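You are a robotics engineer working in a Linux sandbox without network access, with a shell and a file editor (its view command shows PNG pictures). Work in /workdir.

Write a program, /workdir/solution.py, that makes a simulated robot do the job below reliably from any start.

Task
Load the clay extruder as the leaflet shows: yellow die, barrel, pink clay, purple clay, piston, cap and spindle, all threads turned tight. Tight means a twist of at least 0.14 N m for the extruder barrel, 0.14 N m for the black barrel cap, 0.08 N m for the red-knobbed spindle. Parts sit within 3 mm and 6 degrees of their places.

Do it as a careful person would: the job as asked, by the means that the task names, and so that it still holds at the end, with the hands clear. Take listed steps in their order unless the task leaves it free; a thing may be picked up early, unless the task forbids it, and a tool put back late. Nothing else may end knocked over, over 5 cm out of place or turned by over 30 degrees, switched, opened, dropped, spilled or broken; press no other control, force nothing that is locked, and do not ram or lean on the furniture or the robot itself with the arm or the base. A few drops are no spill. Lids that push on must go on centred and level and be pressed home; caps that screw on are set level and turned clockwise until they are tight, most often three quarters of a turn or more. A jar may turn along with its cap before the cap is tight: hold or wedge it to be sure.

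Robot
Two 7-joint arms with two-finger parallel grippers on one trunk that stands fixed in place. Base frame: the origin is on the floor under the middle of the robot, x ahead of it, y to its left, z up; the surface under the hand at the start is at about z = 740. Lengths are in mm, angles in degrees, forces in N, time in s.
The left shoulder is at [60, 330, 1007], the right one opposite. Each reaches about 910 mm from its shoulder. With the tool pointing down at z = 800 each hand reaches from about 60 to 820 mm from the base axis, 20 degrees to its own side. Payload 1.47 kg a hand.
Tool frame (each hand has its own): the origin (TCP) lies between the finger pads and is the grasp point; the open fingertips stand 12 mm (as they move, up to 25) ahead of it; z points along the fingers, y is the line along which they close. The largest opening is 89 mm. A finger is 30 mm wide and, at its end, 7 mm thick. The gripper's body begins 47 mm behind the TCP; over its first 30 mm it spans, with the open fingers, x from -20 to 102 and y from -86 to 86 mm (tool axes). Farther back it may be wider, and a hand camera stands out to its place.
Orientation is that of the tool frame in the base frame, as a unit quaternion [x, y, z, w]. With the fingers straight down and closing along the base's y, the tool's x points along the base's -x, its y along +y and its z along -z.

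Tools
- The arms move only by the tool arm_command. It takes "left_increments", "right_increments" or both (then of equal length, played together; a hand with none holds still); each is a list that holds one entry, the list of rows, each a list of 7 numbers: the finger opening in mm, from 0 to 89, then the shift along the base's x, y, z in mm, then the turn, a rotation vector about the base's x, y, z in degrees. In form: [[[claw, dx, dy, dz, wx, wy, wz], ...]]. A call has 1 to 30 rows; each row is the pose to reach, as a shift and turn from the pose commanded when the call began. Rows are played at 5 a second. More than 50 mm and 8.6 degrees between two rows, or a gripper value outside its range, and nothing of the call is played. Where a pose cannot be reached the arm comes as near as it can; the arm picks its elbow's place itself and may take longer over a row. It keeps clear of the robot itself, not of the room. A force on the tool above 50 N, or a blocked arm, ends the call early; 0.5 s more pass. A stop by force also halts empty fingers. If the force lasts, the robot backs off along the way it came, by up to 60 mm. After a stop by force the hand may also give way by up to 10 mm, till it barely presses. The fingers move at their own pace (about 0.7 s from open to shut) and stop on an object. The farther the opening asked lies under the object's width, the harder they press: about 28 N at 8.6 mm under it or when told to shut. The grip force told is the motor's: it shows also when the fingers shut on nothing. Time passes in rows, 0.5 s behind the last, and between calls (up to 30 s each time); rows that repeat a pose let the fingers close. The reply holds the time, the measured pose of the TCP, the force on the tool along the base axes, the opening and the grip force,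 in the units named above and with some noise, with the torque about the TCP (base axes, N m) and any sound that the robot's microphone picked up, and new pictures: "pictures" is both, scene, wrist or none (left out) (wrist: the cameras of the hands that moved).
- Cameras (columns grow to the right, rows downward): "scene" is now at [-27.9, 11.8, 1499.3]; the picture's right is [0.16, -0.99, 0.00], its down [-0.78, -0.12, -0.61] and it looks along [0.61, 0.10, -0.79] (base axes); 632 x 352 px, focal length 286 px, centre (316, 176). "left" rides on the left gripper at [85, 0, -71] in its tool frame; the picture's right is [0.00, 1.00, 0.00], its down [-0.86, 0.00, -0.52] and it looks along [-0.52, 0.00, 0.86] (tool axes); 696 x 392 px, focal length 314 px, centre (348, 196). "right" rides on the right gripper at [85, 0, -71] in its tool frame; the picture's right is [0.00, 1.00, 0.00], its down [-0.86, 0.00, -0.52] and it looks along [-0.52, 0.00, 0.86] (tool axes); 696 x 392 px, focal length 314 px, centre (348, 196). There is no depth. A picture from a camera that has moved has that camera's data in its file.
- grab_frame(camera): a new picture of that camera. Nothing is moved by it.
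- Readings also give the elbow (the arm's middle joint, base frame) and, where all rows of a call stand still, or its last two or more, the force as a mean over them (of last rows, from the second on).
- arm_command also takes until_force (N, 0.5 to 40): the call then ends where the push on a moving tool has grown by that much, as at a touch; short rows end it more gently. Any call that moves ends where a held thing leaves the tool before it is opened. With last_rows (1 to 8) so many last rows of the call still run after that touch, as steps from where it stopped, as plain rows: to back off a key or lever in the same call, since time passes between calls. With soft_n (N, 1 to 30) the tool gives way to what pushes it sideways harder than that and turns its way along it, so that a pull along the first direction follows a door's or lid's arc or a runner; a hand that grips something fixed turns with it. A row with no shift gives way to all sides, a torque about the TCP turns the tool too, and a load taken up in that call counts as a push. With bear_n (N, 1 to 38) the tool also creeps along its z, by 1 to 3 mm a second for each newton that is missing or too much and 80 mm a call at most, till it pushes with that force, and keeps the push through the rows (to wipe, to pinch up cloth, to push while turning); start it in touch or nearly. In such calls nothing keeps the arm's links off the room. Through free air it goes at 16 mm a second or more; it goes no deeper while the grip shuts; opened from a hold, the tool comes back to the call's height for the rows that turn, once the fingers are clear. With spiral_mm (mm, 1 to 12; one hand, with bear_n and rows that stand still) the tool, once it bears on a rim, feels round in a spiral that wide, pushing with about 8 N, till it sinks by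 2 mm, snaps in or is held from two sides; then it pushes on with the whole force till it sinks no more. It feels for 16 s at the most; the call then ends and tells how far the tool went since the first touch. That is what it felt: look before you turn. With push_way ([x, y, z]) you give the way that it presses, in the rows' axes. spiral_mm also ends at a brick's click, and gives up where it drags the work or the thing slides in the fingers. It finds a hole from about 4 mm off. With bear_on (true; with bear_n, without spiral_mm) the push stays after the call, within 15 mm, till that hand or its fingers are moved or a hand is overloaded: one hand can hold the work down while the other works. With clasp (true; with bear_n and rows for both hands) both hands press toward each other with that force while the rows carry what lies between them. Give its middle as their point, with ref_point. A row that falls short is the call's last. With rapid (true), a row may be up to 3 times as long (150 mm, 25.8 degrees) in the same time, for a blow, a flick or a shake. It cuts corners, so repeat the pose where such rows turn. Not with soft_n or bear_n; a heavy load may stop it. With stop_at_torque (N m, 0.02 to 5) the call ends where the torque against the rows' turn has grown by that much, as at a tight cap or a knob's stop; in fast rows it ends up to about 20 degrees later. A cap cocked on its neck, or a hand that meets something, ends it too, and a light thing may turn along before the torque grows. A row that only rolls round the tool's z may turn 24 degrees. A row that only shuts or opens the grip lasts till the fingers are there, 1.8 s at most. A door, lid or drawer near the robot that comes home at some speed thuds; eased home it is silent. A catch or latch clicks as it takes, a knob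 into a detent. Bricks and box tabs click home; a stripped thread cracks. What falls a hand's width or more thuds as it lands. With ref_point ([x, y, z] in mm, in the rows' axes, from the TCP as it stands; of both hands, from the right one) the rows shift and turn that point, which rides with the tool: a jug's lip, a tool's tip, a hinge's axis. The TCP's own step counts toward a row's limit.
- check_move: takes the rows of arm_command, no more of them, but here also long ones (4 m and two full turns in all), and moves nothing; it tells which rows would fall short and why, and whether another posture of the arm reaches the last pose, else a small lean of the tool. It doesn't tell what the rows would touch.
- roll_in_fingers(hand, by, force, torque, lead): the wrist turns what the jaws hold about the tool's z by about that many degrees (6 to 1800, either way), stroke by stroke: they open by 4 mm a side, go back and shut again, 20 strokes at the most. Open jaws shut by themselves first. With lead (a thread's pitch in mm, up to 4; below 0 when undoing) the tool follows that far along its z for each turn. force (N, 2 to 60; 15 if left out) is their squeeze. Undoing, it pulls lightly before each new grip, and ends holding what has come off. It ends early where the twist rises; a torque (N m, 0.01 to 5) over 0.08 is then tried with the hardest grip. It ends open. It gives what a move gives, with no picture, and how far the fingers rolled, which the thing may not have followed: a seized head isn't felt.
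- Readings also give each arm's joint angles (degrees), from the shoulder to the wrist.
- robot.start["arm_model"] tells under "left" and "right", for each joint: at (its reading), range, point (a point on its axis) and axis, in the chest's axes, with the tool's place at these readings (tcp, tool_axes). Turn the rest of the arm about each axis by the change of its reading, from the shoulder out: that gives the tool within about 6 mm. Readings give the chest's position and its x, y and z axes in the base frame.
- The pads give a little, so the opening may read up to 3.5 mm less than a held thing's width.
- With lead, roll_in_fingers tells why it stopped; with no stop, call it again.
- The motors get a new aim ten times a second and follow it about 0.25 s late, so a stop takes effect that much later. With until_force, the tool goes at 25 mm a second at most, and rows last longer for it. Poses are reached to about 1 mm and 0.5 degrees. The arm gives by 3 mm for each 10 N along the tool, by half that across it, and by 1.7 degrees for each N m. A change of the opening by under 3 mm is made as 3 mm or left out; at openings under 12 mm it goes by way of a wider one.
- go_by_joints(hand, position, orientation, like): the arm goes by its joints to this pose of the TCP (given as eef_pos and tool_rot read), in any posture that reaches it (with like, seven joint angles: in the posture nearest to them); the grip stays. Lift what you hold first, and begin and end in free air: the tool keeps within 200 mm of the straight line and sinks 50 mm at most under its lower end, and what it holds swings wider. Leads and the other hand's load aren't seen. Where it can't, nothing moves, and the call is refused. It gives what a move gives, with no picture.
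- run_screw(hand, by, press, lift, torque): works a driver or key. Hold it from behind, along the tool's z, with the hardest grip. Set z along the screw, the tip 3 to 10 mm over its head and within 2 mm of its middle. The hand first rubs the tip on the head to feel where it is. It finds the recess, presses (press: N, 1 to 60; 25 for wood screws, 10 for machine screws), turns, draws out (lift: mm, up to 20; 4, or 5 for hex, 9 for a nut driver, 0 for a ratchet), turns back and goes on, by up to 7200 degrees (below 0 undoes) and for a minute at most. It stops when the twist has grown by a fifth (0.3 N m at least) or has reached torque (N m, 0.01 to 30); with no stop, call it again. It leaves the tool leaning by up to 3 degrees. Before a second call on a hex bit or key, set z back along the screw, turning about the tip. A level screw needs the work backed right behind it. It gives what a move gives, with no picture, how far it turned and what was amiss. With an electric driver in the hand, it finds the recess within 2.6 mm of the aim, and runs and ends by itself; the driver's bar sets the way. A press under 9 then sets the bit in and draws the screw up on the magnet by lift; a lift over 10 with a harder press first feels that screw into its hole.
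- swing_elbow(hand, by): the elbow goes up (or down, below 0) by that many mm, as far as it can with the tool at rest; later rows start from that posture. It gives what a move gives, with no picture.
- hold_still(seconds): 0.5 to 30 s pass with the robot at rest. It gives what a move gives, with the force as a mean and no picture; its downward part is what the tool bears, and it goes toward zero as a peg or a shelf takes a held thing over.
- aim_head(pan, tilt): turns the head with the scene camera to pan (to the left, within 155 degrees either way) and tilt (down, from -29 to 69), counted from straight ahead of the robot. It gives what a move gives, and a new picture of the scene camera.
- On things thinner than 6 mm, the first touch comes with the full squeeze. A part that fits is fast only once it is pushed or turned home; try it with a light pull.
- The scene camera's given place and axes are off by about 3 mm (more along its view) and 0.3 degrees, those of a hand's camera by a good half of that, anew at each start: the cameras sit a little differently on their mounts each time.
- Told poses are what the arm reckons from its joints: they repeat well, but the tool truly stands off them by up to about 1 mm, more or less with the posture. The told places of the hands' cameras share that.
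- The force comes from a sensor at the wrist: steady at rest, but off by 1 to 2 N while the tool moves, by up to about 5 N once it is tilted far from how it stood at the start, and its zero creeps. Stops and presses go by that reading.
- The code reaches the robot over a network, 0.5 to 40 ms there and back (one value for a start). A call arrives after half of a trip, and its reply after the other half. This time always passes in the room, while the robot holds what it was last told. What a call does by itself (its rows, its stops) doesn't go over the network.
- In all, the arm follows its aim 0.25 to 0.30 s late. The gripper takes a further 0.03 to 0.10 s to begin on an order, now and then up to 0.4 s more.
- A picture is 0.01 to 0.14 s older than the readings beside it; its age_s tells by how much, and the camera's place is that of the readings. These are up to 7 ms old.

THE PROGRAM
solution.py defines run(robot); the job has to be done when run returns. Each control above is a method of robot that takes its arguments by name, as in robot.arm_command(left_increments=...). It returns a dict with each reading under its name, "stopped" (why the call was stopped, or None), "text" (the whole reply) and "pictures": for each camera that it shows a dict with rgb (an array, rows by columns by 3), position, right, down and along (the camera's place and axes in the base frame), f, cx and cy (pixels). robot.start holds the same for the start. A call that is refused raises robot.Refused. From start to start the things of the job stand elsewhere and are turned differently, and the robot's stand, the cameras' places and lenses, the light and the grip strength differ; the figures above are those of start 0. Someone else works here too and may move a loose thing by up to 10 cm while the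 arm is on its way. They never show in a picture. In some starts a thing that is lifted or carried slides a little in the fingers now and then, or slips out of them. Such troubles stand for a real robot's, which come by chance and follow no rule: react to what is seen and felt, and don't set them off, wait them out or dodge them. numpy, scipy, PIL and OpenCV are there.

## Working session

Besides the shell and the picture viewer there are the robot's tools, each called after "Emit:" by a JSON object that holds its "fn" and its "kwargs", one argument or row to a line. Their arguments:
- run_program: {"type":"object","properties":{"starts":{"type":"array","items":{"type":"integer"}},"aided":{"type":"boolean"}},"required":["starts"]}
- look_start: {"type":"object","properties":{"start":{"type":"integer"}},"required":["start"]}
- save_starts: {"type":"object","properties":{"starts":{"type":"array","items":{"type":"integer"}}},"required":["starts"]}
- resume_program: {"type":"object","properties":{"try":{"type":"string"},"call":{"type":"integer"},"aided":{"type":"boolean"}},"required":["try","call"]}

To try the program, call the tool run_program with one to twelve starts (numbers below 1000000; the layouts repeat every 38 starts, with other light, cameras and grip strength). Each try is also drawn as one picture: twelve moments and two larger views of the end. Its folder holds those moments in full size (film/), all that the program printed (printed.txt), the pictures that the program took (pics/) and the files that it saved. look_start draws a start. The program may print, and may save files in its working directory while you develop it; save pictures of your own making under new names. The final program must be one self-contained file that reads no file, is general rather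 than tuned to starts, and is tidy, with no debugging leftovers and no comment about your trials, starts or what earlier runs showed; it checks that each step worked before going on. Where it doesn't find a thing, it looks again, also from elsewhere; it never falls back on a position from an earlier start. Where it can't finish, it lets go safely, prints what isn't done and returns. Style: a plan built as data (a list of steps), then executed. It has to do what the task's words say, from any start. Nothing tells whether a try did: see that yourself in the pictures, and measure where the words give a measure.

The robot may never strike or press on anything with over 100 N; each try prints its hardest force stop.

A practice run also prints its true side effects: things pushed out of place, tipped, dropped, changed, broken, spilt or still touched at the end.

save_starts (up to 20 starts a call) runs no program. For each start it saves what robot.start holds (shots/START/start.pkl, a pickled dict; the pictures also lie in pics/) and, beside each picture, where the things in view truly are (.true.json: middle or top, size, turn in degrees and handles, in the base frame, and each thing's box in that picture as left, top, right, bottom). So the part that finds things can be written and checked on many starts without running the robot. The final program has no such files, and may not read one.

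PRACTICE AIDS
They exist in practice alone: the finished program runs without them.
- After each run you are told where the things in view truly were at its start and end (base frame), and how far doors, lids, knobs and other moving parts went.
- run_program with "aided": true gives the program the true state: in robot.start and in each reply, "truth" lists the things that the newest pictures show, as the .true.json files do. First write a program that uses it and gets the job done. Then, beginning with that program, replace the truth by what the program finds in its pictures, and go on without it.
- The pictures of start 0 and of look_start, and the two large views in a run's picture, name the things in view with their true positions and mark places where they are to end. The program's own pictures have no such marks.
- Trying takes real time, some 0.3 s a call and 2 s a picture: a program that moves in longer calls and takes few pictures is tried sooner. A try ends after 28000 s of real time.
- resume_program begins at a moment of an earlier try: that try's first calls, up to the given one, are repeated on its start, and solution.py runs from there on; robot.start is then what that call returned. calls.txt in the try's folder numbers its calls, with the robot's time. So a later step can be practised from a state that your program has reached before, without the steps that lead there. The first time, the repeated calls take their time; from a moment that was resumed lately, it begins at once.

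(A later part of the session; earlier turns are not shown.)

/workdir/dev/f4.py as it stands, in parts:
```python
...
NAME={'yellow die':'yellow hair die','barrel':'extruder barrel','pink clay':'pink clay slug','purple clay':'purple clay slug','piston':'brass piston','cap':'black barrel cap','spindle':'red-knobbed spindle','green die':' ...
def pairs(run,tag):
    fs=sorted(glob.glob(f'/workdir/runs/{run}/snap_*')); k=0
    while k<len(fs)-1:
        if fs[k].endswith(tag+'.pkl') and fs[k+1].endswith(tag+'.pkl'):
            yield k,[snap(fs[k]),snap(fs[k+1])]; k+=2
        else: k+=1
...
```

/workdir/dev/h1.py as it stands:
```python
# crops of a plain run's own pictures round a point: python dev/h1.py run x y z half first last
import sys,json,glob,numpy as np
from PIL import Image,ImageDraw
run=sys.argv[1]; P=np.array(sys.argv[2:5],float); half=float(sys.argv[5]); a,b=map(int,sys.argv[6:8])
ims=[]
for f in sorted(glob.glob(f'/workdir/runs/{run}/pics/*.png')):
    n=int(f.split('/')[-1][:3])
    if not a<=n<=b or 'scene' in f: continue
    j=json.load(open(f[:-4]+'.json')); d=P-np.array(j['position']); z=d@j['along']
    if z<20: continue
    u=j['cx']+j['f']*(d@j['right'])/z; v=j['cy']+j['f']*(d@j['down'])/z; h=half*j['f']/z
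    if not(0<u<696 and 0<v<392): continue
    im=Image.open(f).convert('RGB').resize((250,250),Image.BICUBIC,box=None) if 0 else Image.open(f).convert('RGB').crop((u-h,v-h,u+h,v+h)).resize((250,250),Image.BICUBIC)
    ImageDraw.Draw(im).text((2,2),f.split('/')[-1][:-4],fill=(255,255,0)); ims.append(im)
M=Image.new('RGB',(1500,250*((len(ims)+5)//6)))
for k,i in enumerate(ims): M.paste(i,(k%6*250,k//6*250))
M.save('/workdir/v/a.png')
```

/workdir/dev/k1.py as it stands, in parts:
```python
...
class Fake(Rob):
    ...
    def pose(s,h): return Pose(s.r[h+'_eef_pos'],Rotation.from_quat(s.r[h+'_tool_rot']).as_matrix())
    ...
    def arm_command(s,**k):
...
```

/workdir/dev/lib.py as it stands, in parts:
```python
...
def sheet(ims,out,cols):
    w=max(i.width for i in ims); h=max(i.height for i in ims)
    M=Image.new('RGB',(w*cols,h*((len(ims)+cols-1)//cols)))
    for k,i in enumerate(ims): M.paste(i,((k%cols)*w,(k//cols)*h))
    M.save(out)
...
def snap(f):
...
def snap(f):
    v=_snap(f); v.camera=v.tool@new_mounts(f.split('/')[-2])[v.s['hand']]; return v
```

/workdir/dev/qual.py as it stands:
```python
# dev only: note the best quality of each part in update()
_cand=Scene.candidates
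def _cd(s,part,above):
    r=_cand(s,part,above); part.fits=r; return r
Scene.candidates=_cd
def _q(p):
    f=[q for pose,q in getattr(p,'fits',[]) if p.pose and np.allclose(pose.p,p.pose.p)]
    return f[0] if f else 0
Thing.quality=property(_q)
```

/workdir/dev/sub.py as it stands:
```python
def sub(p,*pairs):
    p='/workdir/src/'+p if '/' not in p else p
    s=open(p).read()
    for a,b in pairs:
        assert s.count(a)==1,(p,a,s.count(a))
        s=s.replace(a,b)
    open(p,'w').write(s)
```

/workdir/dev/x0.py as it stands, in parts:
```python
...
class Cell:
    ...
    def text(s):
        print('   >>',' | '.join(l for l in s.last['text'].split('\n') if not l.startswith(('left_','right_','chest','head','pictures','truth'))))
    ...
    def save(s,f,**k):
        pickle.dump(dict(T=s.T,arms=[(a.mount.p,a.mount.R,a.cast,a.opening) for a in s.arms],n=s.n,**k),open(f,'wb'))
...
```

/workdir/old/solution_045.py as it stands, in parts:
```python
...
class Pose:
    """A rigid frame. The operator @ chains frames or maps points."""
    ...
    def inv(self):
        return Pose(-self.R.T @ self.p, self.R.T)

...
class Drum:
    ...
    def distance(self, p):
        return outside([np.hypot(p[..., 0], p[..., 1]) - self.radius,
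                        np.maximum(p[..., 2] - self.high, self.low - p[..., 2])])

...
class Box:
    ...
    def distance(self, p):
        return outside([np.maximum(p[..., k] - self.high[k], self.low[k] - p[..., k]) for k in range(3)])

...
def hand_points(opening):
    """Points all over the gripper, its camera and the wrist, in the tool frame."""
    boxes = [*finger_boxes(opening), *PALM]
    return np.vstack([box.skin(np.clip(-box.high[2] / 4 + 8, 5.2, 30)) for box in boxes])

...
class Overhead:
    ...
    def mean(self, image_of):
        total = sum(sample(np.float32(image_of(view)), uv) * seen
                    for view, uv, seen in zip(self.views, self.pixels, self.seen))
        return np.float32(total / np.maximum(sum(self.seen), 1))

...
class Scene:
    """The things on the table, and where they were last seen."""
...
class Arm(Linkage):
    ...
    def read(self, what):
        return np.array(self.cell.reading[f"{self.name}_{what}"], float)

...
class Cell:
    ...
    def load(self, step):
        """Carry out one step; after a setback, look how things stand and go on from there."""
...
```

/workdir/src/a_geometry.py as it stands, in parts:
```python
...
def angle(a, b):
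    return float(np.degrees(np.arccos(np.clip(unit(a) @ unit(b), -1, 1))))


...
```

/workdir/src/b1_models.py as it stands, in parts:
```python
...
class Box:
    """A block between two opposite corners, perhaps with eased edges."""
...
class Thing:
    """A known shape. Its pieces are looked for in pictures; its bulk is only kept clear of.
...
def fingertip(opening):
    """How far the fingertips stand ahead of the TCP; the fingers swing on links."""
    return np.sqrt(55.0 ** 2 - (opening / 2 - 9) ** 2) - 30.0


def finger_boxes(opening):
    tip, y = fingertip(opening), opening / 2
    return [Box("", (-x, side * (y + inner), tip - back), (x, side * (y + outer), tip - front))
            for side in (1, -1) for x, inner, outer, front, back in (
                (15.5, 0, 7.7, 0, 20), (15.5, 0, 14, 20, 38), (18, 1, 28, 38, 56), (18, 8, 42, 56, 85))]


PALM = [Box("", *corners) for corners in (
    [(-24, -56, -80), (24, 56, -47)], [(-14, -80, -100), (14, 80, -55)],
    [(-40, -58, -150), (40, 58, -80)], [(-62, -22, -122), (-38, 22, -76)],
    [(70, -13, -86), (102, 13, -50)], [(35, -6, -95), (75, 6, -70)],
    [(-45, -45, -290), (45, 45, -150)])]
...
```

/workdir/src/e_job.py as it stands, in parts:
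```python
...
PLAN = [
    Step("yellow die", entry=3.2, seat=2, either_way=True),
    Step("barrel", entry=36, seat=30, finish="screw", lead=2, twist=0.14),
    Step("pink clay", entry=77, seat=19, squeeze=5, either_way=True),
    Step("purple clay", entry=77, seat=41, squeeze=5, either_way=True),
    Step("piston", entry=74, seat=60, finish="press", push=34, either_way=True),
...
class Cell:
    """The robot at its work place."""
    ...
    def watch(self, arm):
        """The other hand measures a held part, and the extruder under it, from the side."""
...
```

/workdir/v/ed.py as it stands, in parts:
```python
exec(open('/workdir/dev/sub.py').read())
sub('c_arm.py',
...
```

```bash
cd /workdir
python dev/h1.py 045_start1019 625 -50 822 32 60 200; cp v/a.png v/b.png; ls runs/046_start1030/pics | grep png | tail -24 | tr '\n' ' '; python dev/h1.py 046_start1030 640 -209 756 70 380 480; sed -n 385,470p runs/046_start1030/calls.txt | cut -c1-60 | tr '\n' ';'
```

```text
421_right.png 423_right.png 439_left.png 441_left.png 463_left.png 465_left.png 472_right.png 475_right.png 479_right.png 486_right.png 488_right.png 492_right.png 499_right.png 501_right.png 507_right.png 514_right.png 516_right.png 521_right.png 533_left.png 535_left.png 559_left.png 561_left.png 583_left.png 585_left.png 385 881.2 s arm_command;386 883.5 s arm_command;387 885.5 s arm_command;388 888.4 s go_by_joints;389 890.5 s go_by_joints;390 891.5 s arm_command;391 892.2 s arm_command;392 893.8 s arm_command;393 894.5 s arm_command;394 897.0 s arm_command;395 897.9 s arm_command;396 899.3 s go_by_joints;397 900.7 s go_by_joints;398 902.0 s go_by_joints;399 903.1 s arm_command;400 906.1 s arm_command;401 907.8 s arm_command;402 912.4 s arm_command;403 975.8 s roll_in_fingers;404 987.7 s roll_in_fingers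;405 988.9 s arm_command;406 990.6 s arm_command;407 992.0 s arm_command;408 993.7 s arm_command;409 996.1 s arm_command;410 998.0 s arm_command;411 1001.2 s go_by_joints;412 1003.9 s go_by_joints;413 1004.6 s arm_command;414 1005.4 s arm_command;415 1007.0 s arm_command;416 1007.7 s arm_command;417 1009.5 s arm_command;418 1011.4 s go_by_joints;419 1013.4 s go_by_joints;420 1015.9 s go_by_joints;421 1017.1 s go_by_joints;422 1025.2 s arm_command;423 1026.0 s arm_command;424 1027.5 s arm_command;425 1028.2 s arm_command;426 1033.8 s arm_command;427 1035.6 s go_by_joints;428 1037.3 s arm_command;429 1038.0 s arm_command;430 1041.2 s arm_command;431 1043.7 s arm_command;432 1045.7 s arm_command;433 1047.0 s arm_command;434 1049.2 s go_by_joints;435 1051.1 s go_by_joints;436 1051.8 s arm_command;437 1053.5 s arm_command;438 1054.2 s arm_command;439 1058.8 s arm_command;440 1060.6 s go_by_joints;441 1061.9 s arm_command;442 1062.7 s arm_command;443 1065.8 s arm_command;444 1069.0 s arm_command;445 1070.9 s arm_command;446 1072.3 s arm_command;447 1075.0 s go_by_joints;448 1077.6 s go_by_joints;449 1078.4 s arm_command;450 1080.7 s arm_command;451 1082.2 s arm_command;452 1087.3 s arm_command;453 1090.0 s go_by_joints;454 1092.7 s go_by_joints;455 1094.1 s arm_command;456 1094.8 s arm_command;457 1098.1 s arm_command;458 1100.5 s arm_command;459 1102.6 s arm_command;460 1104.1 s arm_command;461 1106.9 s go_by_joints;462 1109.4 s go_by_joints;463 1110.1 s arm_command;464 1111.7 s arm_command;465 1112.5 s arm_command;466 1117.2 s arm_command;467 1120.0 s go_by_joints;468 1122.7 s go_by_joints;469 1124.1 s arm_command;470 1124.9 s arm_command;
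```

View /workdir/v/b.png

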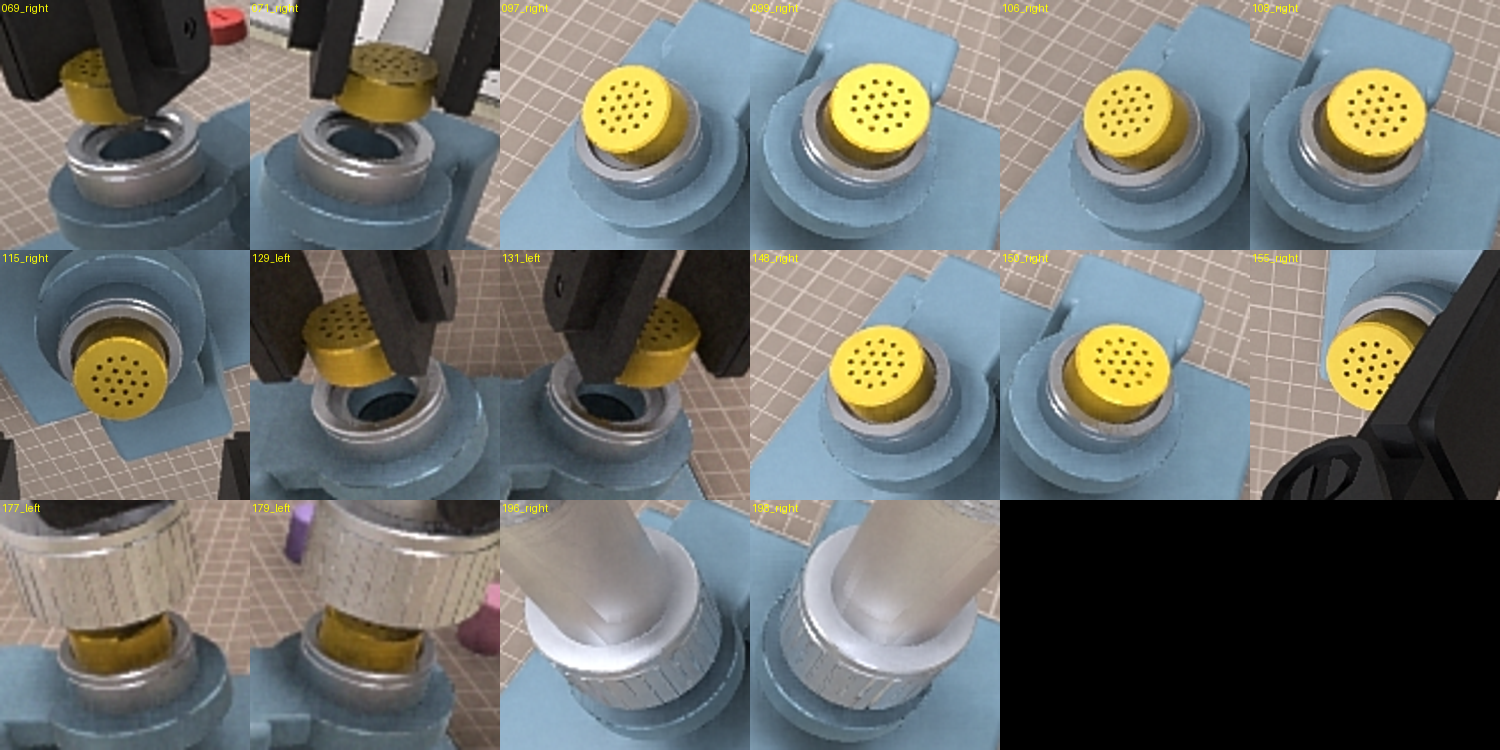

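View /workdir/v/a.png

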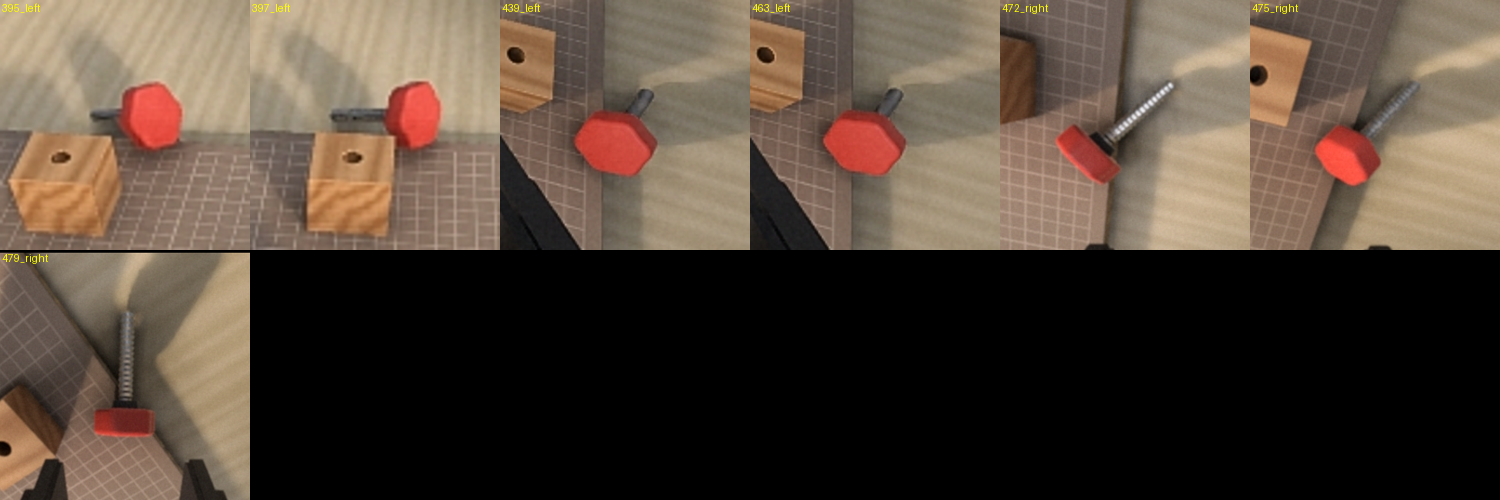

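```bash
cd /workdir; cat > solution.py <<'E'
def run(robot):
    print(robot.start["text"][:1500])
    r = robot.hold_still(seconds=1)
    print({k: r[k] for k in ("right_eef_pos", "right_wrist_force", "right_torque", "right_gripper_width")})
    robot.grab_frame(camera="right")
E
```

```text
(no output)
```

Emit:
{"fn": "resume_program", "kwargs": {
  "try": "046_start1030",
  "call": 430
}}

```text
start 1030: the program ran to its end; ended at 1043 s after 2 calls; force stops 0; side effects: extruder board is still touched; picture: runs/047_start1030/film.png
truly, at the start (base frame, mm): yellow hair die middle [593.0, 227.0, 754.0], turned 39.0 degrees; pink clay slug middle [473.0, 94.0, 760.0], turned 75.0 degrees; purple clay slug middle [530.0, -154.0, 760.0], turned 60.0 degrees; brass piston middle [423.0, 207.0, 750.0], turned 88.0 degrees; extruder barrel middle [722.0, 151.0, 768.0], turned 58.0 degrees; black barrel cap middle [462.0, 152.0, 758.0], turned -117.0 degrees; red-knobbed spindle middle [640.0, -209.0, 756.0], turned -59.0 degrees; extruder stand middle [581.0, 100.0, 783.0], turned -90.0 degrees; brown work board middle [595.0, 100.0, 759.0], turned -90.0 degrees; green rope die middle [640.0, 255.0, 754.0], turned -90.0 degrees; red ribbon die middle [695.0, 285.0, 754.0], turned -90.0 degrees
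truly, at the end (base frame, mm): yellow hair die middle [575.0, 100.0, 819.0], turned -6.0 degrees; pink clay slug middle [574.0, 100.0, 836.0], turned -14.0 degrees; purple clay slug middle [576.0, 99.0, 858.0], turned 55.0 degrees; brass piston middle [576.0, 100.0, 877.0], turned -141.0 degrees; extruder barrel middle [575.0, 100.0, 847.0], turned 129.0 degrees; black barrel cap middle [575.0, 100.0, 888.0], turned 111.0 degrees; red-knobbed spindle middle [640.0, -209.0, 756.0], turned -59.0 degrees; brown work board middle [595.0, 100.0, 759.0], turned -90.0 degrees; extruder stand middle [581.0, 100.0, 783.0], turned -90.0 degrees; extruder leaflet middle [877.0, 113.0, 873.0], turned -92.0 degrees; green rope die middle [640.0, 255.0, 754.0], turned -90.0 degrees; clay doughnut middle [540.0, 680.0, 749.0], turned 90.0 degrees; red ribbon die middle [695.0, 285.0, 754.0], turned -90.0 degrees
time: 1041.2
left_eef_pos: [380.2, 419.9, 1029.8]
left_tool_rot: [1.0, -0.001, 0.002, -0.001]
left_wrist_force: [-0.2, 0.2, 0.4]
left_torque: [-0.03, -0.06, 0.01]
left_gripper_width: 88.4
left_grip_force: 0.1
left_joint angles: [-15.4, -28.9, -0.2, 133.7, -0.1, 75.0, -15.7]
left_elbow: [-32.1, 305.1, 1289.1]
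right_eef_pos: [613.6, -187.1, 794.1]
right_tool_rot: [0.951, -0.303, 0.06, 0.019]
right_wrist_force: [-0.6, 0.3, 0.7]
right_torque: [-0.03, -0.06, -0.02]
right_gripper_width: 50.0
right_grip_force: 0.1
right_joint angles: [19.7, 29.6, -4.1, 108.5, -6.0, 37.6, 56.2]
right_elbow: [240.1, -268.8, 1236.0]
right joints allow a turn about the tool's z of: [160.0, -260.0]
chest position: [0.0, -0.0, 1007.0]
chest axes: [[1.0, 0.0, 0.0], [0.0, 1.0, 0.0], [0.0, 0.0, 1.0]]
head pan, tilt: [-5.0, 53.8]
stopped in row 12 (right hand): the force on the tool changed by as much as was asked; the commanded pose now lies on the row's line, as far along as the tool got
{'right_eef_pos': [613.6, -187.1, 794.1], 'right_wrist_force': [-0.3, 0.3, 0.4], 'right_torque': [-0.02, -0.05, -0.03], 'right_gripper_width': 50.0}
```

```bash
cd /workdir; cp old/solution_045.py solution.py; ls runs/047_start1030/pics | tail -3; cat > dev/h2.py <<'E'
exec(open('/workdir/dev/lib.py').read())
ims=[]
board=Pose([595,100,749]); block=Scene().board.bulk[0]
for f in ['046_start1030/pics/472_right','046_start1030/pics/475_right','046_start1030/pics/479_right','046_start1030/pics/492_right',sorted(glob.glob('/workdir/runs/047_start1030/pics/*right.png'))[-1][14:-4]]:
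    j=json.load(open(f'/workdir/runs/{f}.json')); im=Image.open(f'/workdir/runs/{f}.png').convert('RGB')
    cam=Pose(j['position'],np.c_[j['right'],j['down'],j['along']])
    pr=lambda P:(lambda q:q[...,:2]/q[...,2:]*j['f']+[j['cx'],j['cy']])(cam.inv()@P)
    c=pr(board@block.corners.mean(0)); h=110
    im=im.crop((c[0]-h,c[1]-h,c[0]+h,c[1]+h)).resize((495,495),Image.BICUBIC); d=ImageDraw.Draw(im)
    C=board@block.corners
    for a in C:
        for b in C:
            if (abs(a-b)>.1).sum()==1: d.line([*((pr(a)-c.round()+h)*2.25),*((pr(b)-c.round()+h)*2.25)],fill=(0,255,0))
    d.text((2,2),f,fill=(255,255,0)); ims.append(im)
sheet(ims,'v/a.png',3)
tool=Pose([613.6,-187.1,794.1],Rotation.from_quat([0.951,-0.303,0.06,0.019]).as_matrix())
P=tool@hand_points(50); g=block.distance(board.inv()@P); k=g.argmin(); print('gap to block',g[k],'tool point',hand_points(50)[k],P[k])
E
python dev/h2.py
```

```text
483_right.json
483_right.png
gap to block 3.7032231045277046 tool point [-10.33 -32.7   22.62] [ 626.48 -156.14  770.37]
```

View /workdir/v/a.png

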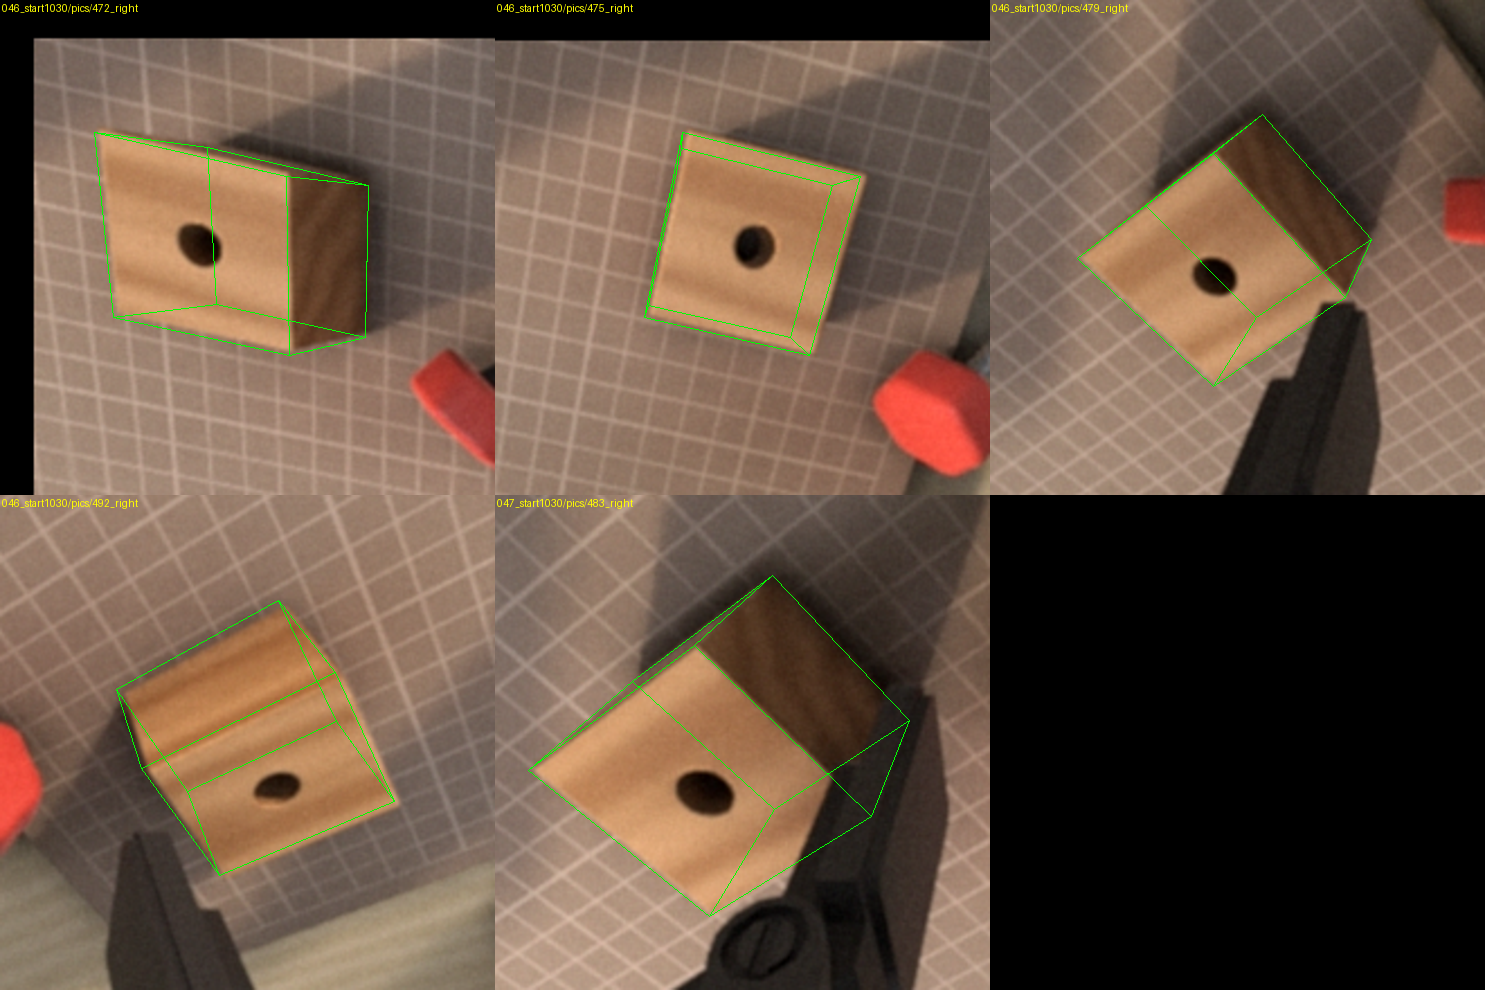

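```bash
cd /workdir; ls runs/046_start1031/pics | grep png | sed -n 40,75p | tr '\n' ' '; python - <<'E'
import glob,json,numpy as np
from PIL import Image,ImageDraw
fs=[f for f in sorted(glob.glob('/workdir/runs/046_start1031/pics/*.png')) if 340<int(f.split('/')[-1][:3])<430]
print([f.split('/')[-1] for f in fs])
M=Image.new('RGB',(4*464,261*((len(fs)+3)//4)))
for k,f in enumerate(fs):
    im=Image.open(f).convert('RGB').resize((464,261)); ImageDraw.Draw(im).text((2,2),f.split('/')[-1],fill=(255,0,0)); M.paste(im,(k%4*464,k//4*261))
M.save('/workdir/v/a.png')
E
```

```text
289_right.png 294_right.png 296_right.png 301_right.png 312_left.png 314_left.png 339_right.png 341_right.png 376_right.png 378_right.png 386_left.png 388_left.png 396_right.png 409_left.png 411_left.png 433_right.png 435_right.png 458_right.png 460_right.png 465_right.png 467_right.png 472_right.png 485_left.png 487_left.png 508_right.png 510_right.png 531_right.png 533_right.png ['341_right.png', '376_right.png', '378_right.png', '386_left.png', '388_left.png', '396_right.png', '409_left.png', '411_left.png']
```

View /workdir/v/a.png

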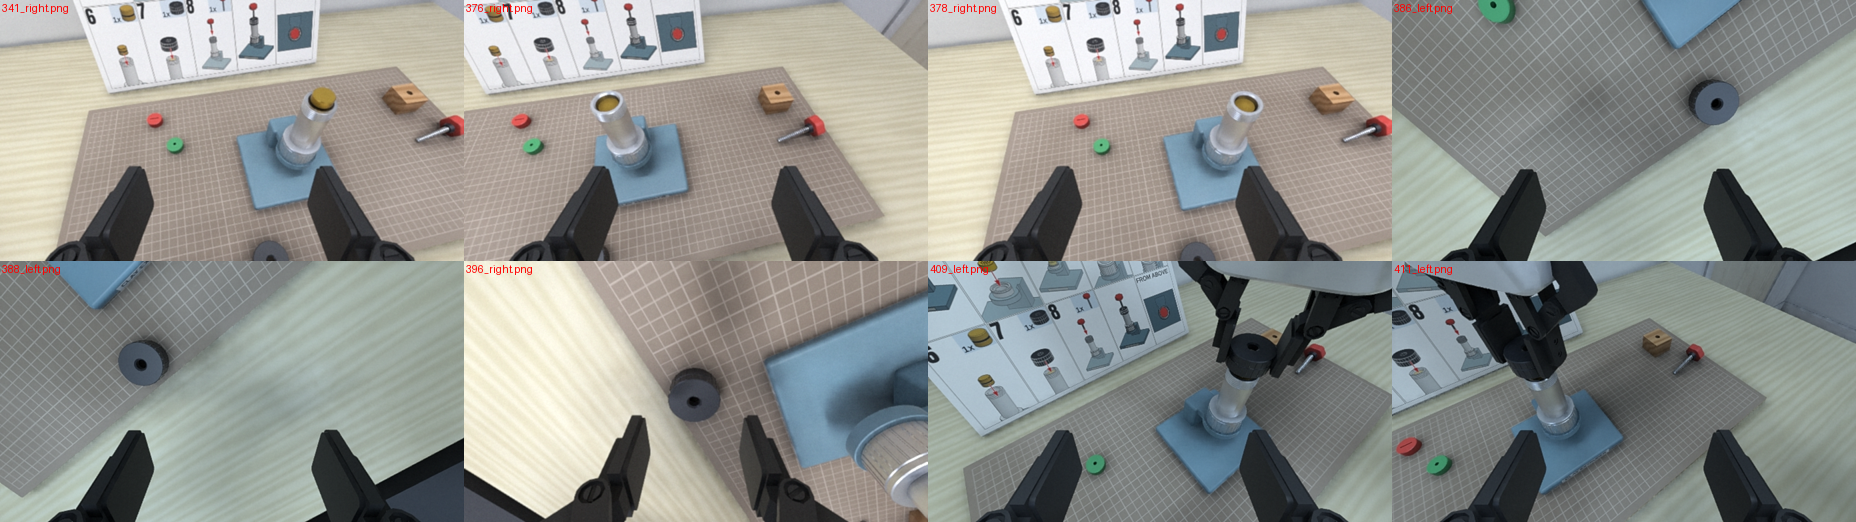

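```bash
cd /workdir; cat > solution.py <<'E'
import numpy as np
from scipy.spatial.transform import Rotation as Ro
def run(robot):
    r = [robot.start]
    def P(): return np.array(r[0]["right_eef_pos"])
    def go(d, w=(0, 0, 0), step=20, **k):
        n = int(min(30, max(2, np.ceil(np.linalg.norm(d) / step), np.ceil(np.linalg.norm(w) / 8))))
        r[0] = robot.arm_command(right_increments=[[[50.0, *map(float, np.r_[d, w] * (i + 1) / n)] for i in range(n)]], **k)
    go([-3, -4, 45])
    R = Ro.from_quat(r[0]["right_tool_rot"]); goal = Ro.from_euler("z", -90, degrees=True) * Ro.from_euler("x", 180, degrees=True)
    go([0, 0, 0], (goal * R.inv()).as_rotvec(degrees=True))
    go(np.array([583, -135, 835]) - P())
    R = Ro.from_quat(r[0]["right_tool_rot"]); go([0, 0, 0], (goal * R.inv()).as_rotvec(degrees=True))
    tip = np.sqrt(55.0 ** 2 - 16 ** 2) - 30
    for depth in (2, 4, 6, 9, 12, 15, 18, 22, 26):
        go(np.array([583, -135, 779 - depth + tip]) - P())
        go([18, 0, 0], step=0.6, until_force=1.5)
        print(depth, "thickness %.1f" % (630 - 25 - P()[0]), P(), r[0]["right_wrist_force"], bool(r[0]["stopped"]))
        go([-8, 0, 0])
    go([0, 0, 50])
E
```

```text
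(no output)
```

Emit:
{"fn": "resume_program", "kwargs": {
  "try": "046_start1030",
  "call": 430
}}

```text
start 1030: the program ran to its end; ended at 1105 s after 32 calls; force stops 0; side effects: none; picture: runs/048_start1030/film.png
truly, at the start (base frame, mm): yellow hair die middle [593.0, 227.0, 754.0], turned 39.0 degrees; pink clay slug middle [473.0, 94.0, 760.0], turned 75.0 degrees; purple clay slug middle [530.0, -154.0, 760.0], turned 60.0 degrees; brass piston middle [423.0, 207.0, 750.0], turned 88.0 degrees; extruder barrel middle [722.0, 151.0, 768.0], turned 58.0 degrees; black barrel cap middle [462.0, 152.0, 758.0], turned -117.0 degrees; red-knobbed spindle middle [640.0, -209.0, 756.0], turned -59.0 degrees; extruder stand middle [581.0, 100.0, 783.0], turned -90.0 degrees; brown work board middle [595.0, 100.0, 759.0], turned -90.0 degrees; green rope die middle [640.0, 255.0, 754.0], turned -90.0 degrees; red ribbon die middle [695.0, 285.0, 754.0], turned -90.0 degrees
truly, at the end (base frame, mm): extruder barrel middle [575.0, 100.0, 847.0], turned 129.0 degrees; black barrel cap middle [575.0, 100.0, 888.0], turned 111.0 degrees; red-knobbed spindle middle [640.0, -209.0, 756.0], turned -59.0 degrees; extruder stand middle [581.0, 100.0, 783.0], turned -90.0 degrees; brown work board middle [595.0, 100.0, 759.0], turned -90.0 degrees; extruder leaflet middle [877.0, 113.0, 873.0], turned -92.0 degrees; green rope die middle [640.0, 255.0, 754.0], turned -90.0 degrees; clay doughnut middle [540.0, 680.0, 749.0], turned 90.0 degrees; red ribbon die middle [695.0, 285.0, 754.0], turned -90.0 degrees
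2 thickness 6.9 [ 598.1 -135.2  800.2] [-1.4, 0.4, 0.4] True
4 thickness 7.0 [ 598.  -135.6  797.9] [-0.7, 0.1, 0.3] True
6 thickness 7.2 [ 597.8 -135.7  795.6] [-0.8, 0.5, 0.1] True
9 thickness 13.7 [ 591.3 -135.7  792.8] [-0.6, 0.6, -0.1] True
12 thickness 13.7 [ 591.3 -135.1  789.6] [-0.8, 0.3, 0.1] True
15 thickness 13.8 [ 591.2 -135.3  787.1] [-1.0, 0.6, 0.4] True
18 thickness 13.6 [ 591.4 -135.5  783.8] [-1.2, 0.2, 0.2] True
22 thickness 13.6 [ 591.4 -134.9  779.6] [-0.7, 0.7, 0.1] True
26 thickness 13.7 [ 591.3 -134.8  775.9] [-0.9, 0.3, 0.2] True
```

```bash
cd /workdir; cp solution.py dev/probe_finger.py; cp old/solution_045.py solution.py
```

```text
(no output)
```

```bash
cd /workdir; cat > solution.py <<'E'
import numpy as np
from scipy.spatial.transform import Rotation as Ro
def run(robot):
    r = [robot.start]; op = [50.0]
    def P(): return np.array(r[0]["right_eef_pos"])
    def go(d, w=(0, 0, 0), step=20, **k):
        n = int(min(30, max(4, np.ceil(np.linalg.norm(d) / step), np.ceil(np.linalg.norm(w) / 8))))
        r[0] = robot.arm_command(right_increments=[[[op[0], *map(float, np.r_[d, w] * (i + 1) / n)] for i in range(n)]], **k)
    def face(yaw):
        goal = Ro.from_euler("z", yaw, degrees=True) * Ro.from_euler("x", 180, degrees=True)
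        for _ in range(2): go([0, 0, 0], (goal * Ro.from_quat(r[0]["right_tool_rot"]).inv()).as_rotvec(degrees=True))
    go([-3, -4, 45]); face(-90)
    go(np.array([583, -135, 835]) - P())
    tip = np.sqrt(55.0 ** 2 - 16 ** 2) - 30
    for depth in (7, 8):
        go(np.array([583, -135, 779 - depth + tip]) - P())
        go([18, 0, 0], step=0.6, until_force=1.5)
        print("block", 779 - P()[2] + tip, "thickness %.1f" % (630 - 25 - P()[0]))
        go([-8, 0, 0])
    go([0, 0, 170]); face(0)
    for o in (50.0, 25.0):
        op[0] = o; tip = np.sqrt(55.0 ** 2 - (o / 2 - 9) ** 2) - 30
        for depth in (20, 28, 33, 38, 44, 50, 56):
            y0 = 100 - 19.2 - o / 2
            go(np.array([575, y0 - 45, 897.5 - depth + tip]) - P())
            go([0, 36, 0], step=1.2, until_force=1.5)
            print(o, "depth %.1f" % (897.5 - P()[2] + tip), "thickness %.1f" % (y0 - P()[1]), bool(r[0]["stopped"]))
            go([0, -12, 0])
    op[0] = 0.0; tip = np.sqrt(55.0 ** 2 - 81) - 30
    go([0, -10, 70]); face(-90)
    for depth in (5, 12, 20, 33, 44, 56):
        go(np.array([575, 100 - 19.2 - 35, 897.5 - depth + tip]) - P())
        go([0, 24, 0], step=0.8, until_force=1.5)
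        print("width depth %.1f" % (897.5 - P()[2] + tip), "half width %.1f" % (100 - 19.2 - P()[1]), bool(r[0]["stopped"]))
        go([0, -12, 0])
    go([0, -20, 70])
E
```

```text
(no output)
```

Emit:
{"fn": "resume_program", "kwargs": {
  "try": "046_start1030",
  "call": 430
}}

```text
start 1030: the program ran to its end; ended at 1245 s after 77 calls; force stops 0; side effects: none; picture: runs/049_start1030/film.png
truly, at the start (base frame, mm): yellow hair die middle [593.0, 227.0, 754.0], turned 39.0 degrees; pink clay slug middle [473.0, 94.0, 760.0], turned 75.0 degrees; purple clay slug middle [530.0, -154.0, 760.0], turned 60.0 degrees; brass piston middle [423.0, 207.0, 750.0], turned 88.0 degrees; extruder barrel middle [722.0, 151.0, 768.0], turned 58.0 degrees; black barrel cap middle [462.0, 152.0, 758.0], turned -117.0 degrees; red-knobbed spindle middle [640.0, -209.0, 756.0], turned -59.0 degrees; extruder stand middle [581.0, 100.0, 783.0], turned -90.0 degrees; brown work board middle [595.0, 100.0, 759.0], turned -90.0 degrees; green rope die middle [640.0, 255.0, 754.0], turned -90.0 degrees; red ribbon die middle [695.0, 285.0, 754.0], turned -90.0 degrees
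truly, at the end (base frame, mm): extruder barrel middle [575.0, 100.0, 847.0], turned 129.0 degrees; black barrel cap middle [575.0, 100.0, 888.0], turned 111.0 degrees; red-knobbed spindle middle [640.0, -209.0, 756.0], turned -59.0 degrees; extruder stand middle [581.0, 100.0, 783.0], turned -90.0 degrees; brown work board middle [595.0, 100.0, 759.0], turned -90.0 degrees; green rope die middle [640.0, 255.0, 754.0], turned -90.0 degrees; extruder leaflet middle [877.0, 113.0, 873.0], turned -92.0 degrees; red ribbon die middle [695.0, 285.0, 754.0], turned -90.0 degrees; clay doughnut middle [540.0, 680.0, 749.0], turned 90.0 degrees
block 6.921288467691433 thickness 7.4
block 7.821288467691524 thickness 13.5
50.0 depth 19.6 thickness 13.5 True
50.0 depth 28.3 thickness 13.6 True
50.0 depth 33.1 thickness 13.6 True
50.0 depth 38.0 thickness 13.6 True
50.0 depth 43.6 thickness 17.0 True
50.0 depth 49.6 thickness 22.4 True
50.0 depth 56.8 thickness 29.3 True
25.0 depth 19.8 thickness 13.6 True
25.0 depth 28.6 thickness 13.7 True
25.0 depth 33.2 thickness 13.4 True
25.0 depth 38.2 thickness 13.5 True
25.0 depth 43.1 thickness 16.6 True
25.0 depth 50.1 thickness 23.1 True
25.0 depth 55.6 thickness 28.6 True
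width depth 5.0 half width 14.4 True
width depth 11.6 half width 14.5 True
width depth 19.9 half width 14.7 True
width depth 32.8 half width 14.4 True
width depth 44.0 half width 15.0 True
width depth 55.6 half width 14.8 True
```

```bash
cd /workdir; cp solution.py dev/probe_finger2.py; cp old/solution_045.py solution.py; cat dev/k1.py
```

```text
# kinematic dry run of the whole job with true poses (no vision, no physics)
exec(open('/workdir/dev/p1.py').read().split("if __name__")[0])
class Fake(Rob):
    class Refused(Exception): pass
    def __init__(s,st):
        super().__init__(st); s.r=dict(s.start); s.r['stopped']=None; s.stop={'left':0,'right':0}; s.n=0; s.L={h:Linkage(s.start,h) for h in('left','right')}; s.worst=[99,99]; s.t=0
    def pose(s,h): return Pose(s.r[h+'_eef_pos'],Rotation.from_quat(s.r[h+'_tool_rot']).as_matrix())
    def put(s,h,pose,like):
        q=s.L[h].posture(pose,np.array(like))[0]
        if q is None: s.notes.append('unreach'); q=np.array(like)
        elif abs(q-like).max()>60: s.notes.append('jump%.0f'%abs(q-like).max())
        s.r[h+'_joint angles']=q; s.r[h+'_eef_pos']=pose.p; s.r[h+'_tool_rot']=Rotation.from_matrix(pose.R).as_quat()
        a=[a for a in s.cell.arms if a.name==h][0]; s.cell.reading=s.r
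        g=a.room(pose,[a.other.hand(),*a.other.links(0)],q); s.worst[0]=min(s.worst[0],g)
    def arm_command(s,**k):
        s.n+=1; h='left' if 'left_increments' in k else 'right'; rows=np.array(k[h+'_increments'][0]); p=s.pose(h); s.t+=len(rows)/5+.5
        assert len(rows)<=30 and np.linalg.norm(np.diff(np.r_[np.zeros((1,7)),rows],axis=0)[:,1:4],axis=1).max()<=50 and np.linalg.norm(np.diff(np.r_[np.zeros((1,7)),rows],axis=0)[:,4:],axis=1).max()<=8.6
        w=max(rows[-1,0],s.stop[h]); s.r[h+'_gripper_width']=w; s.r[h+'_grip_force']=28*(rows[-1,0]<s.stop[h])
        if rows[-1,0]>s.stop[h]+2: s.stop[h]=0
        if abs(rows[-1,1:]).max()>0:
            for row in rows[[len(rows)//3,2*len(rows)//3,-1]]:
                q=p.moved(row[1:])
                if 'ref_point' in k: q=p.turned(turn(row[4:],1),p.p+k['ref_point'])
                s.put(h,q,s.r[h+'_joint angles'])
        return s.r
    def go_by_joints(s,hand,position,orientation,like):
        s.n+=1; s.t+=1.5; s.put(hand,Pose(position,Rotation.from_quat(orientation).as_matrix()),like); return s.r
Rob=Fake
Arm.look=lambda a: type('V',(),{})()
Scene.update=Scene.find_extruder=lambda *a: None
fit=rated_fit=lambda pieces,pose,*a,**k: (pose,1.0)
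Arm.held_fast=Arm.tighten=lambda *a: True
def _ins(c,step):
    part=c.scene.parts[step.part]; part.pose=c.scene.on_axis(step.entry)
    c.nearest_arm(part.pose.p).view_pair(part.pose @ part.corners[::11], (66, 54, 78), []); return 0.0
Cell.inspect=_ins
_pick=Cell.pick
def _p(c,part,g,sq):
    c.robot.notes.append('[%s%s]'%(show(g,part),'' if g.direct else ' RELAY')); g.arm.grip(OPEN); c.robot.stop[g.arm.name]=0
    _grip=Arm.grip
    def grip(a,o):
        if o<g.width: c.robot.stop[a.name]=g.width
        _grip(a,o)
    Arm.grip=grip
    try: _pick(c,part,g,sq)
    finally: Arm.grip=_grip
Cell.pick=_p
_screw=Cell.screw
def _s(c,step):
    _grip=Arm.grip
    def grip(a,o):
        if o==0: c.robot.stop[a.name]=2*c.scene.parts[step.part].pieces[0].radius-1
        _grip(a,o)
    Arm.grip=grip
    try: _screw(c,step)
    finally: Arm.grip=_grip
Cell.screw=_s
if __name__=='__main__':
  for st in map(int,sys.argv[1:]):
    c=make(st); c.robot.cell=c; R=c.robot; R.notes=[]; print('==',st)
    for a in c.arms: a.park()
    for step in PLAN:
        t0=time.time(); R.notes=[]; R.worst=[99,99]
        if not c.scene.parts[step.part].pose: c.scene.mount(c.scene.parts[step.part],step.seat); continue
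        try: c.load(step)
        except Failed as e: print('GIVEUP',e); break
        print('  ',step.part,*R.notes,'gap %.0f'%R.worst[0],'%.0fs'%(time.time()-t0),flush=True)
```

```bash
cd /workdir; cp -r src old/src_045; cat > dev/f7.py <<'E'
# offline test of watch: error of (part - stand) with the old and the new finger model
exec(open('/workdir/dev/f4.py').read().split("if __name__")[0])
def boxes(step):
    def f(opening):
        tip, y = fingertip(opening), opening / 2
        return [Box("", (-x, side * (y + inner), tip - back), (x, side * (y + outer), tip - front))
            for side in (1, -1) for x, inner, outer, front, back in (
                (15.5, 0, 7.7, 0, step), (15.5, 0, 14, step, 38), (18, 1, 28, 38, 56), (18, 8, 42, 56, 85))]
    return f
class A:
    def hand(s): return Thing("hand", finger_boxes(s.width) + PALM, pose=s.pose)
    def view_pair(s,*a): return s.vs
_bf=best_fit; Q=[0]
def best_fit(fits):
    r=_bf(list(fits))
    if sys._getframe(1).f_code.co_name=='watch': Q[0]=r[1]
    return r
for run in sys.argv[1:]:
    fs=sorted(glob.glob(f'/workdir/runs/{run}/snap_*'))
    for k,_ in pairs(run,'watch'):
        out=[]
        for step in (20,7):
            finger_boxes=boxes(step); vs=[snap(fs[k]),snap(fs[k+1])]
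            S=vs[0].S; T=vs[1].T; name=[s.part for s in PLAN if s.part in S.parts][0]; p,R,w,h=vs[0].s['other']
            a=A(); a.pose=Pose(p,R); a.width=w; a.hold=Pose(*h); a.part=S.parts[name]; a.other=a; a.vs=vs
            c=Cell.__new__(Cell); c.scene=S
            try: c.watch(a)
            except Failed as e: out.append([np.nan]*5); continue
            held=a.pose@a.hold; t=T[NAME[name]]; tl=angle(held.z,Z)
            out.append([*(held.p-S.stand.pose.p)[:2],np.linalg.norm((held.p-t['centre'])[:2]),min(abs(tl-t['tilt']),abs(180-tl-t['tilt'])),Q[0]])
        o=np.array(out); print(run,k,name.split()[-1],'%.2f %.2f %.2f %.2f %.2f %.2f %.2f'%(np.linalg.norm(o[0,:2]-o[1,:2]),*o[:,2],*o[:,3],*o[:,4]),flush=True)
E
(timeout 570 python dev/f7.py $(cd runs; ls -d 043_start2{28,30,31,33,34,35,37,38,39,40} 035_*) > logs/f7.txt 2>&1 &)
sleep 5; python - <<'E'
exec(open('/workdir/dev/sub.py').read())
sub('b1_models.py',('(15.5, 0, 7.7, 0, 20), (15.5, 0, 14, 20, 38)','(15.5, 0, 7.7, 0, 7), (15.5, 0, 14, 7, 38)'))
E
(python dev/k1.py $(seq 0 18) > logs/k1_a.txt 2>&1 &); sleep 420; wc -l logs/f7.txt; python - <<'E'
import numpy as np
R=[l.split() for l in open('/workdir/logs/f7.txt')]
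for n in ('die','barrel','clay','piston','cap','spindle'):
    a=np.array([r[3:] for r in R if r[2]==n],float); print(n,len(a),'nan',np.isnan(a).sum(0)[1:3],'mean',np.nanmean(a,0).round(2),'max',np.nanmax(a,0).round(2)[:5],'minq',np.nanmin(a,0)[5:])
E
grep -c == logs/k1_a.txt
```

```text
171 logs/f7.txt
die 20 nan [0 0] mean [0.04 0.72 0.72 0.47 0.47 0.92 0.92] max [0.43 1.73 1.73 2.85 2.85] minq [0.76 0.76]
barrel 36 nan [0 0] mean [0.01 0.66 0.66 0.33 0.33 0.7  0.7 ] max [0.08 1.51 1.5  0.9  0.91] minq [0.62 0.62]
clay 42 nan [0 0] mean [0.   0.73 0.73 0.57 0.57 0.88 0.88] max [0.11 1.81 1.81 6.59 6.59] minq [0.7 0.7]
piston 19 nan [0 0] mean [0.   0.6  0.6  0.32 0.32 0.88 0.88] max [0.03 1.72 1.72 1.87 1.87] minq [0.81 0.81]
cap 36 nan [0 0] mean [0.   0.66 0.66 0.63 0.63 0.79 0.79] max [0.   1.43 1.43 2.54 2.54] minq [0.5 0.5]
spindle 19 nan [0 0] mean [0.01 0.86 0.86 0.69 0.69 0.6  0.6 ] max [0.09 2.12 2.12 2.02 2.02] minq [0.43 0.43]
5
```

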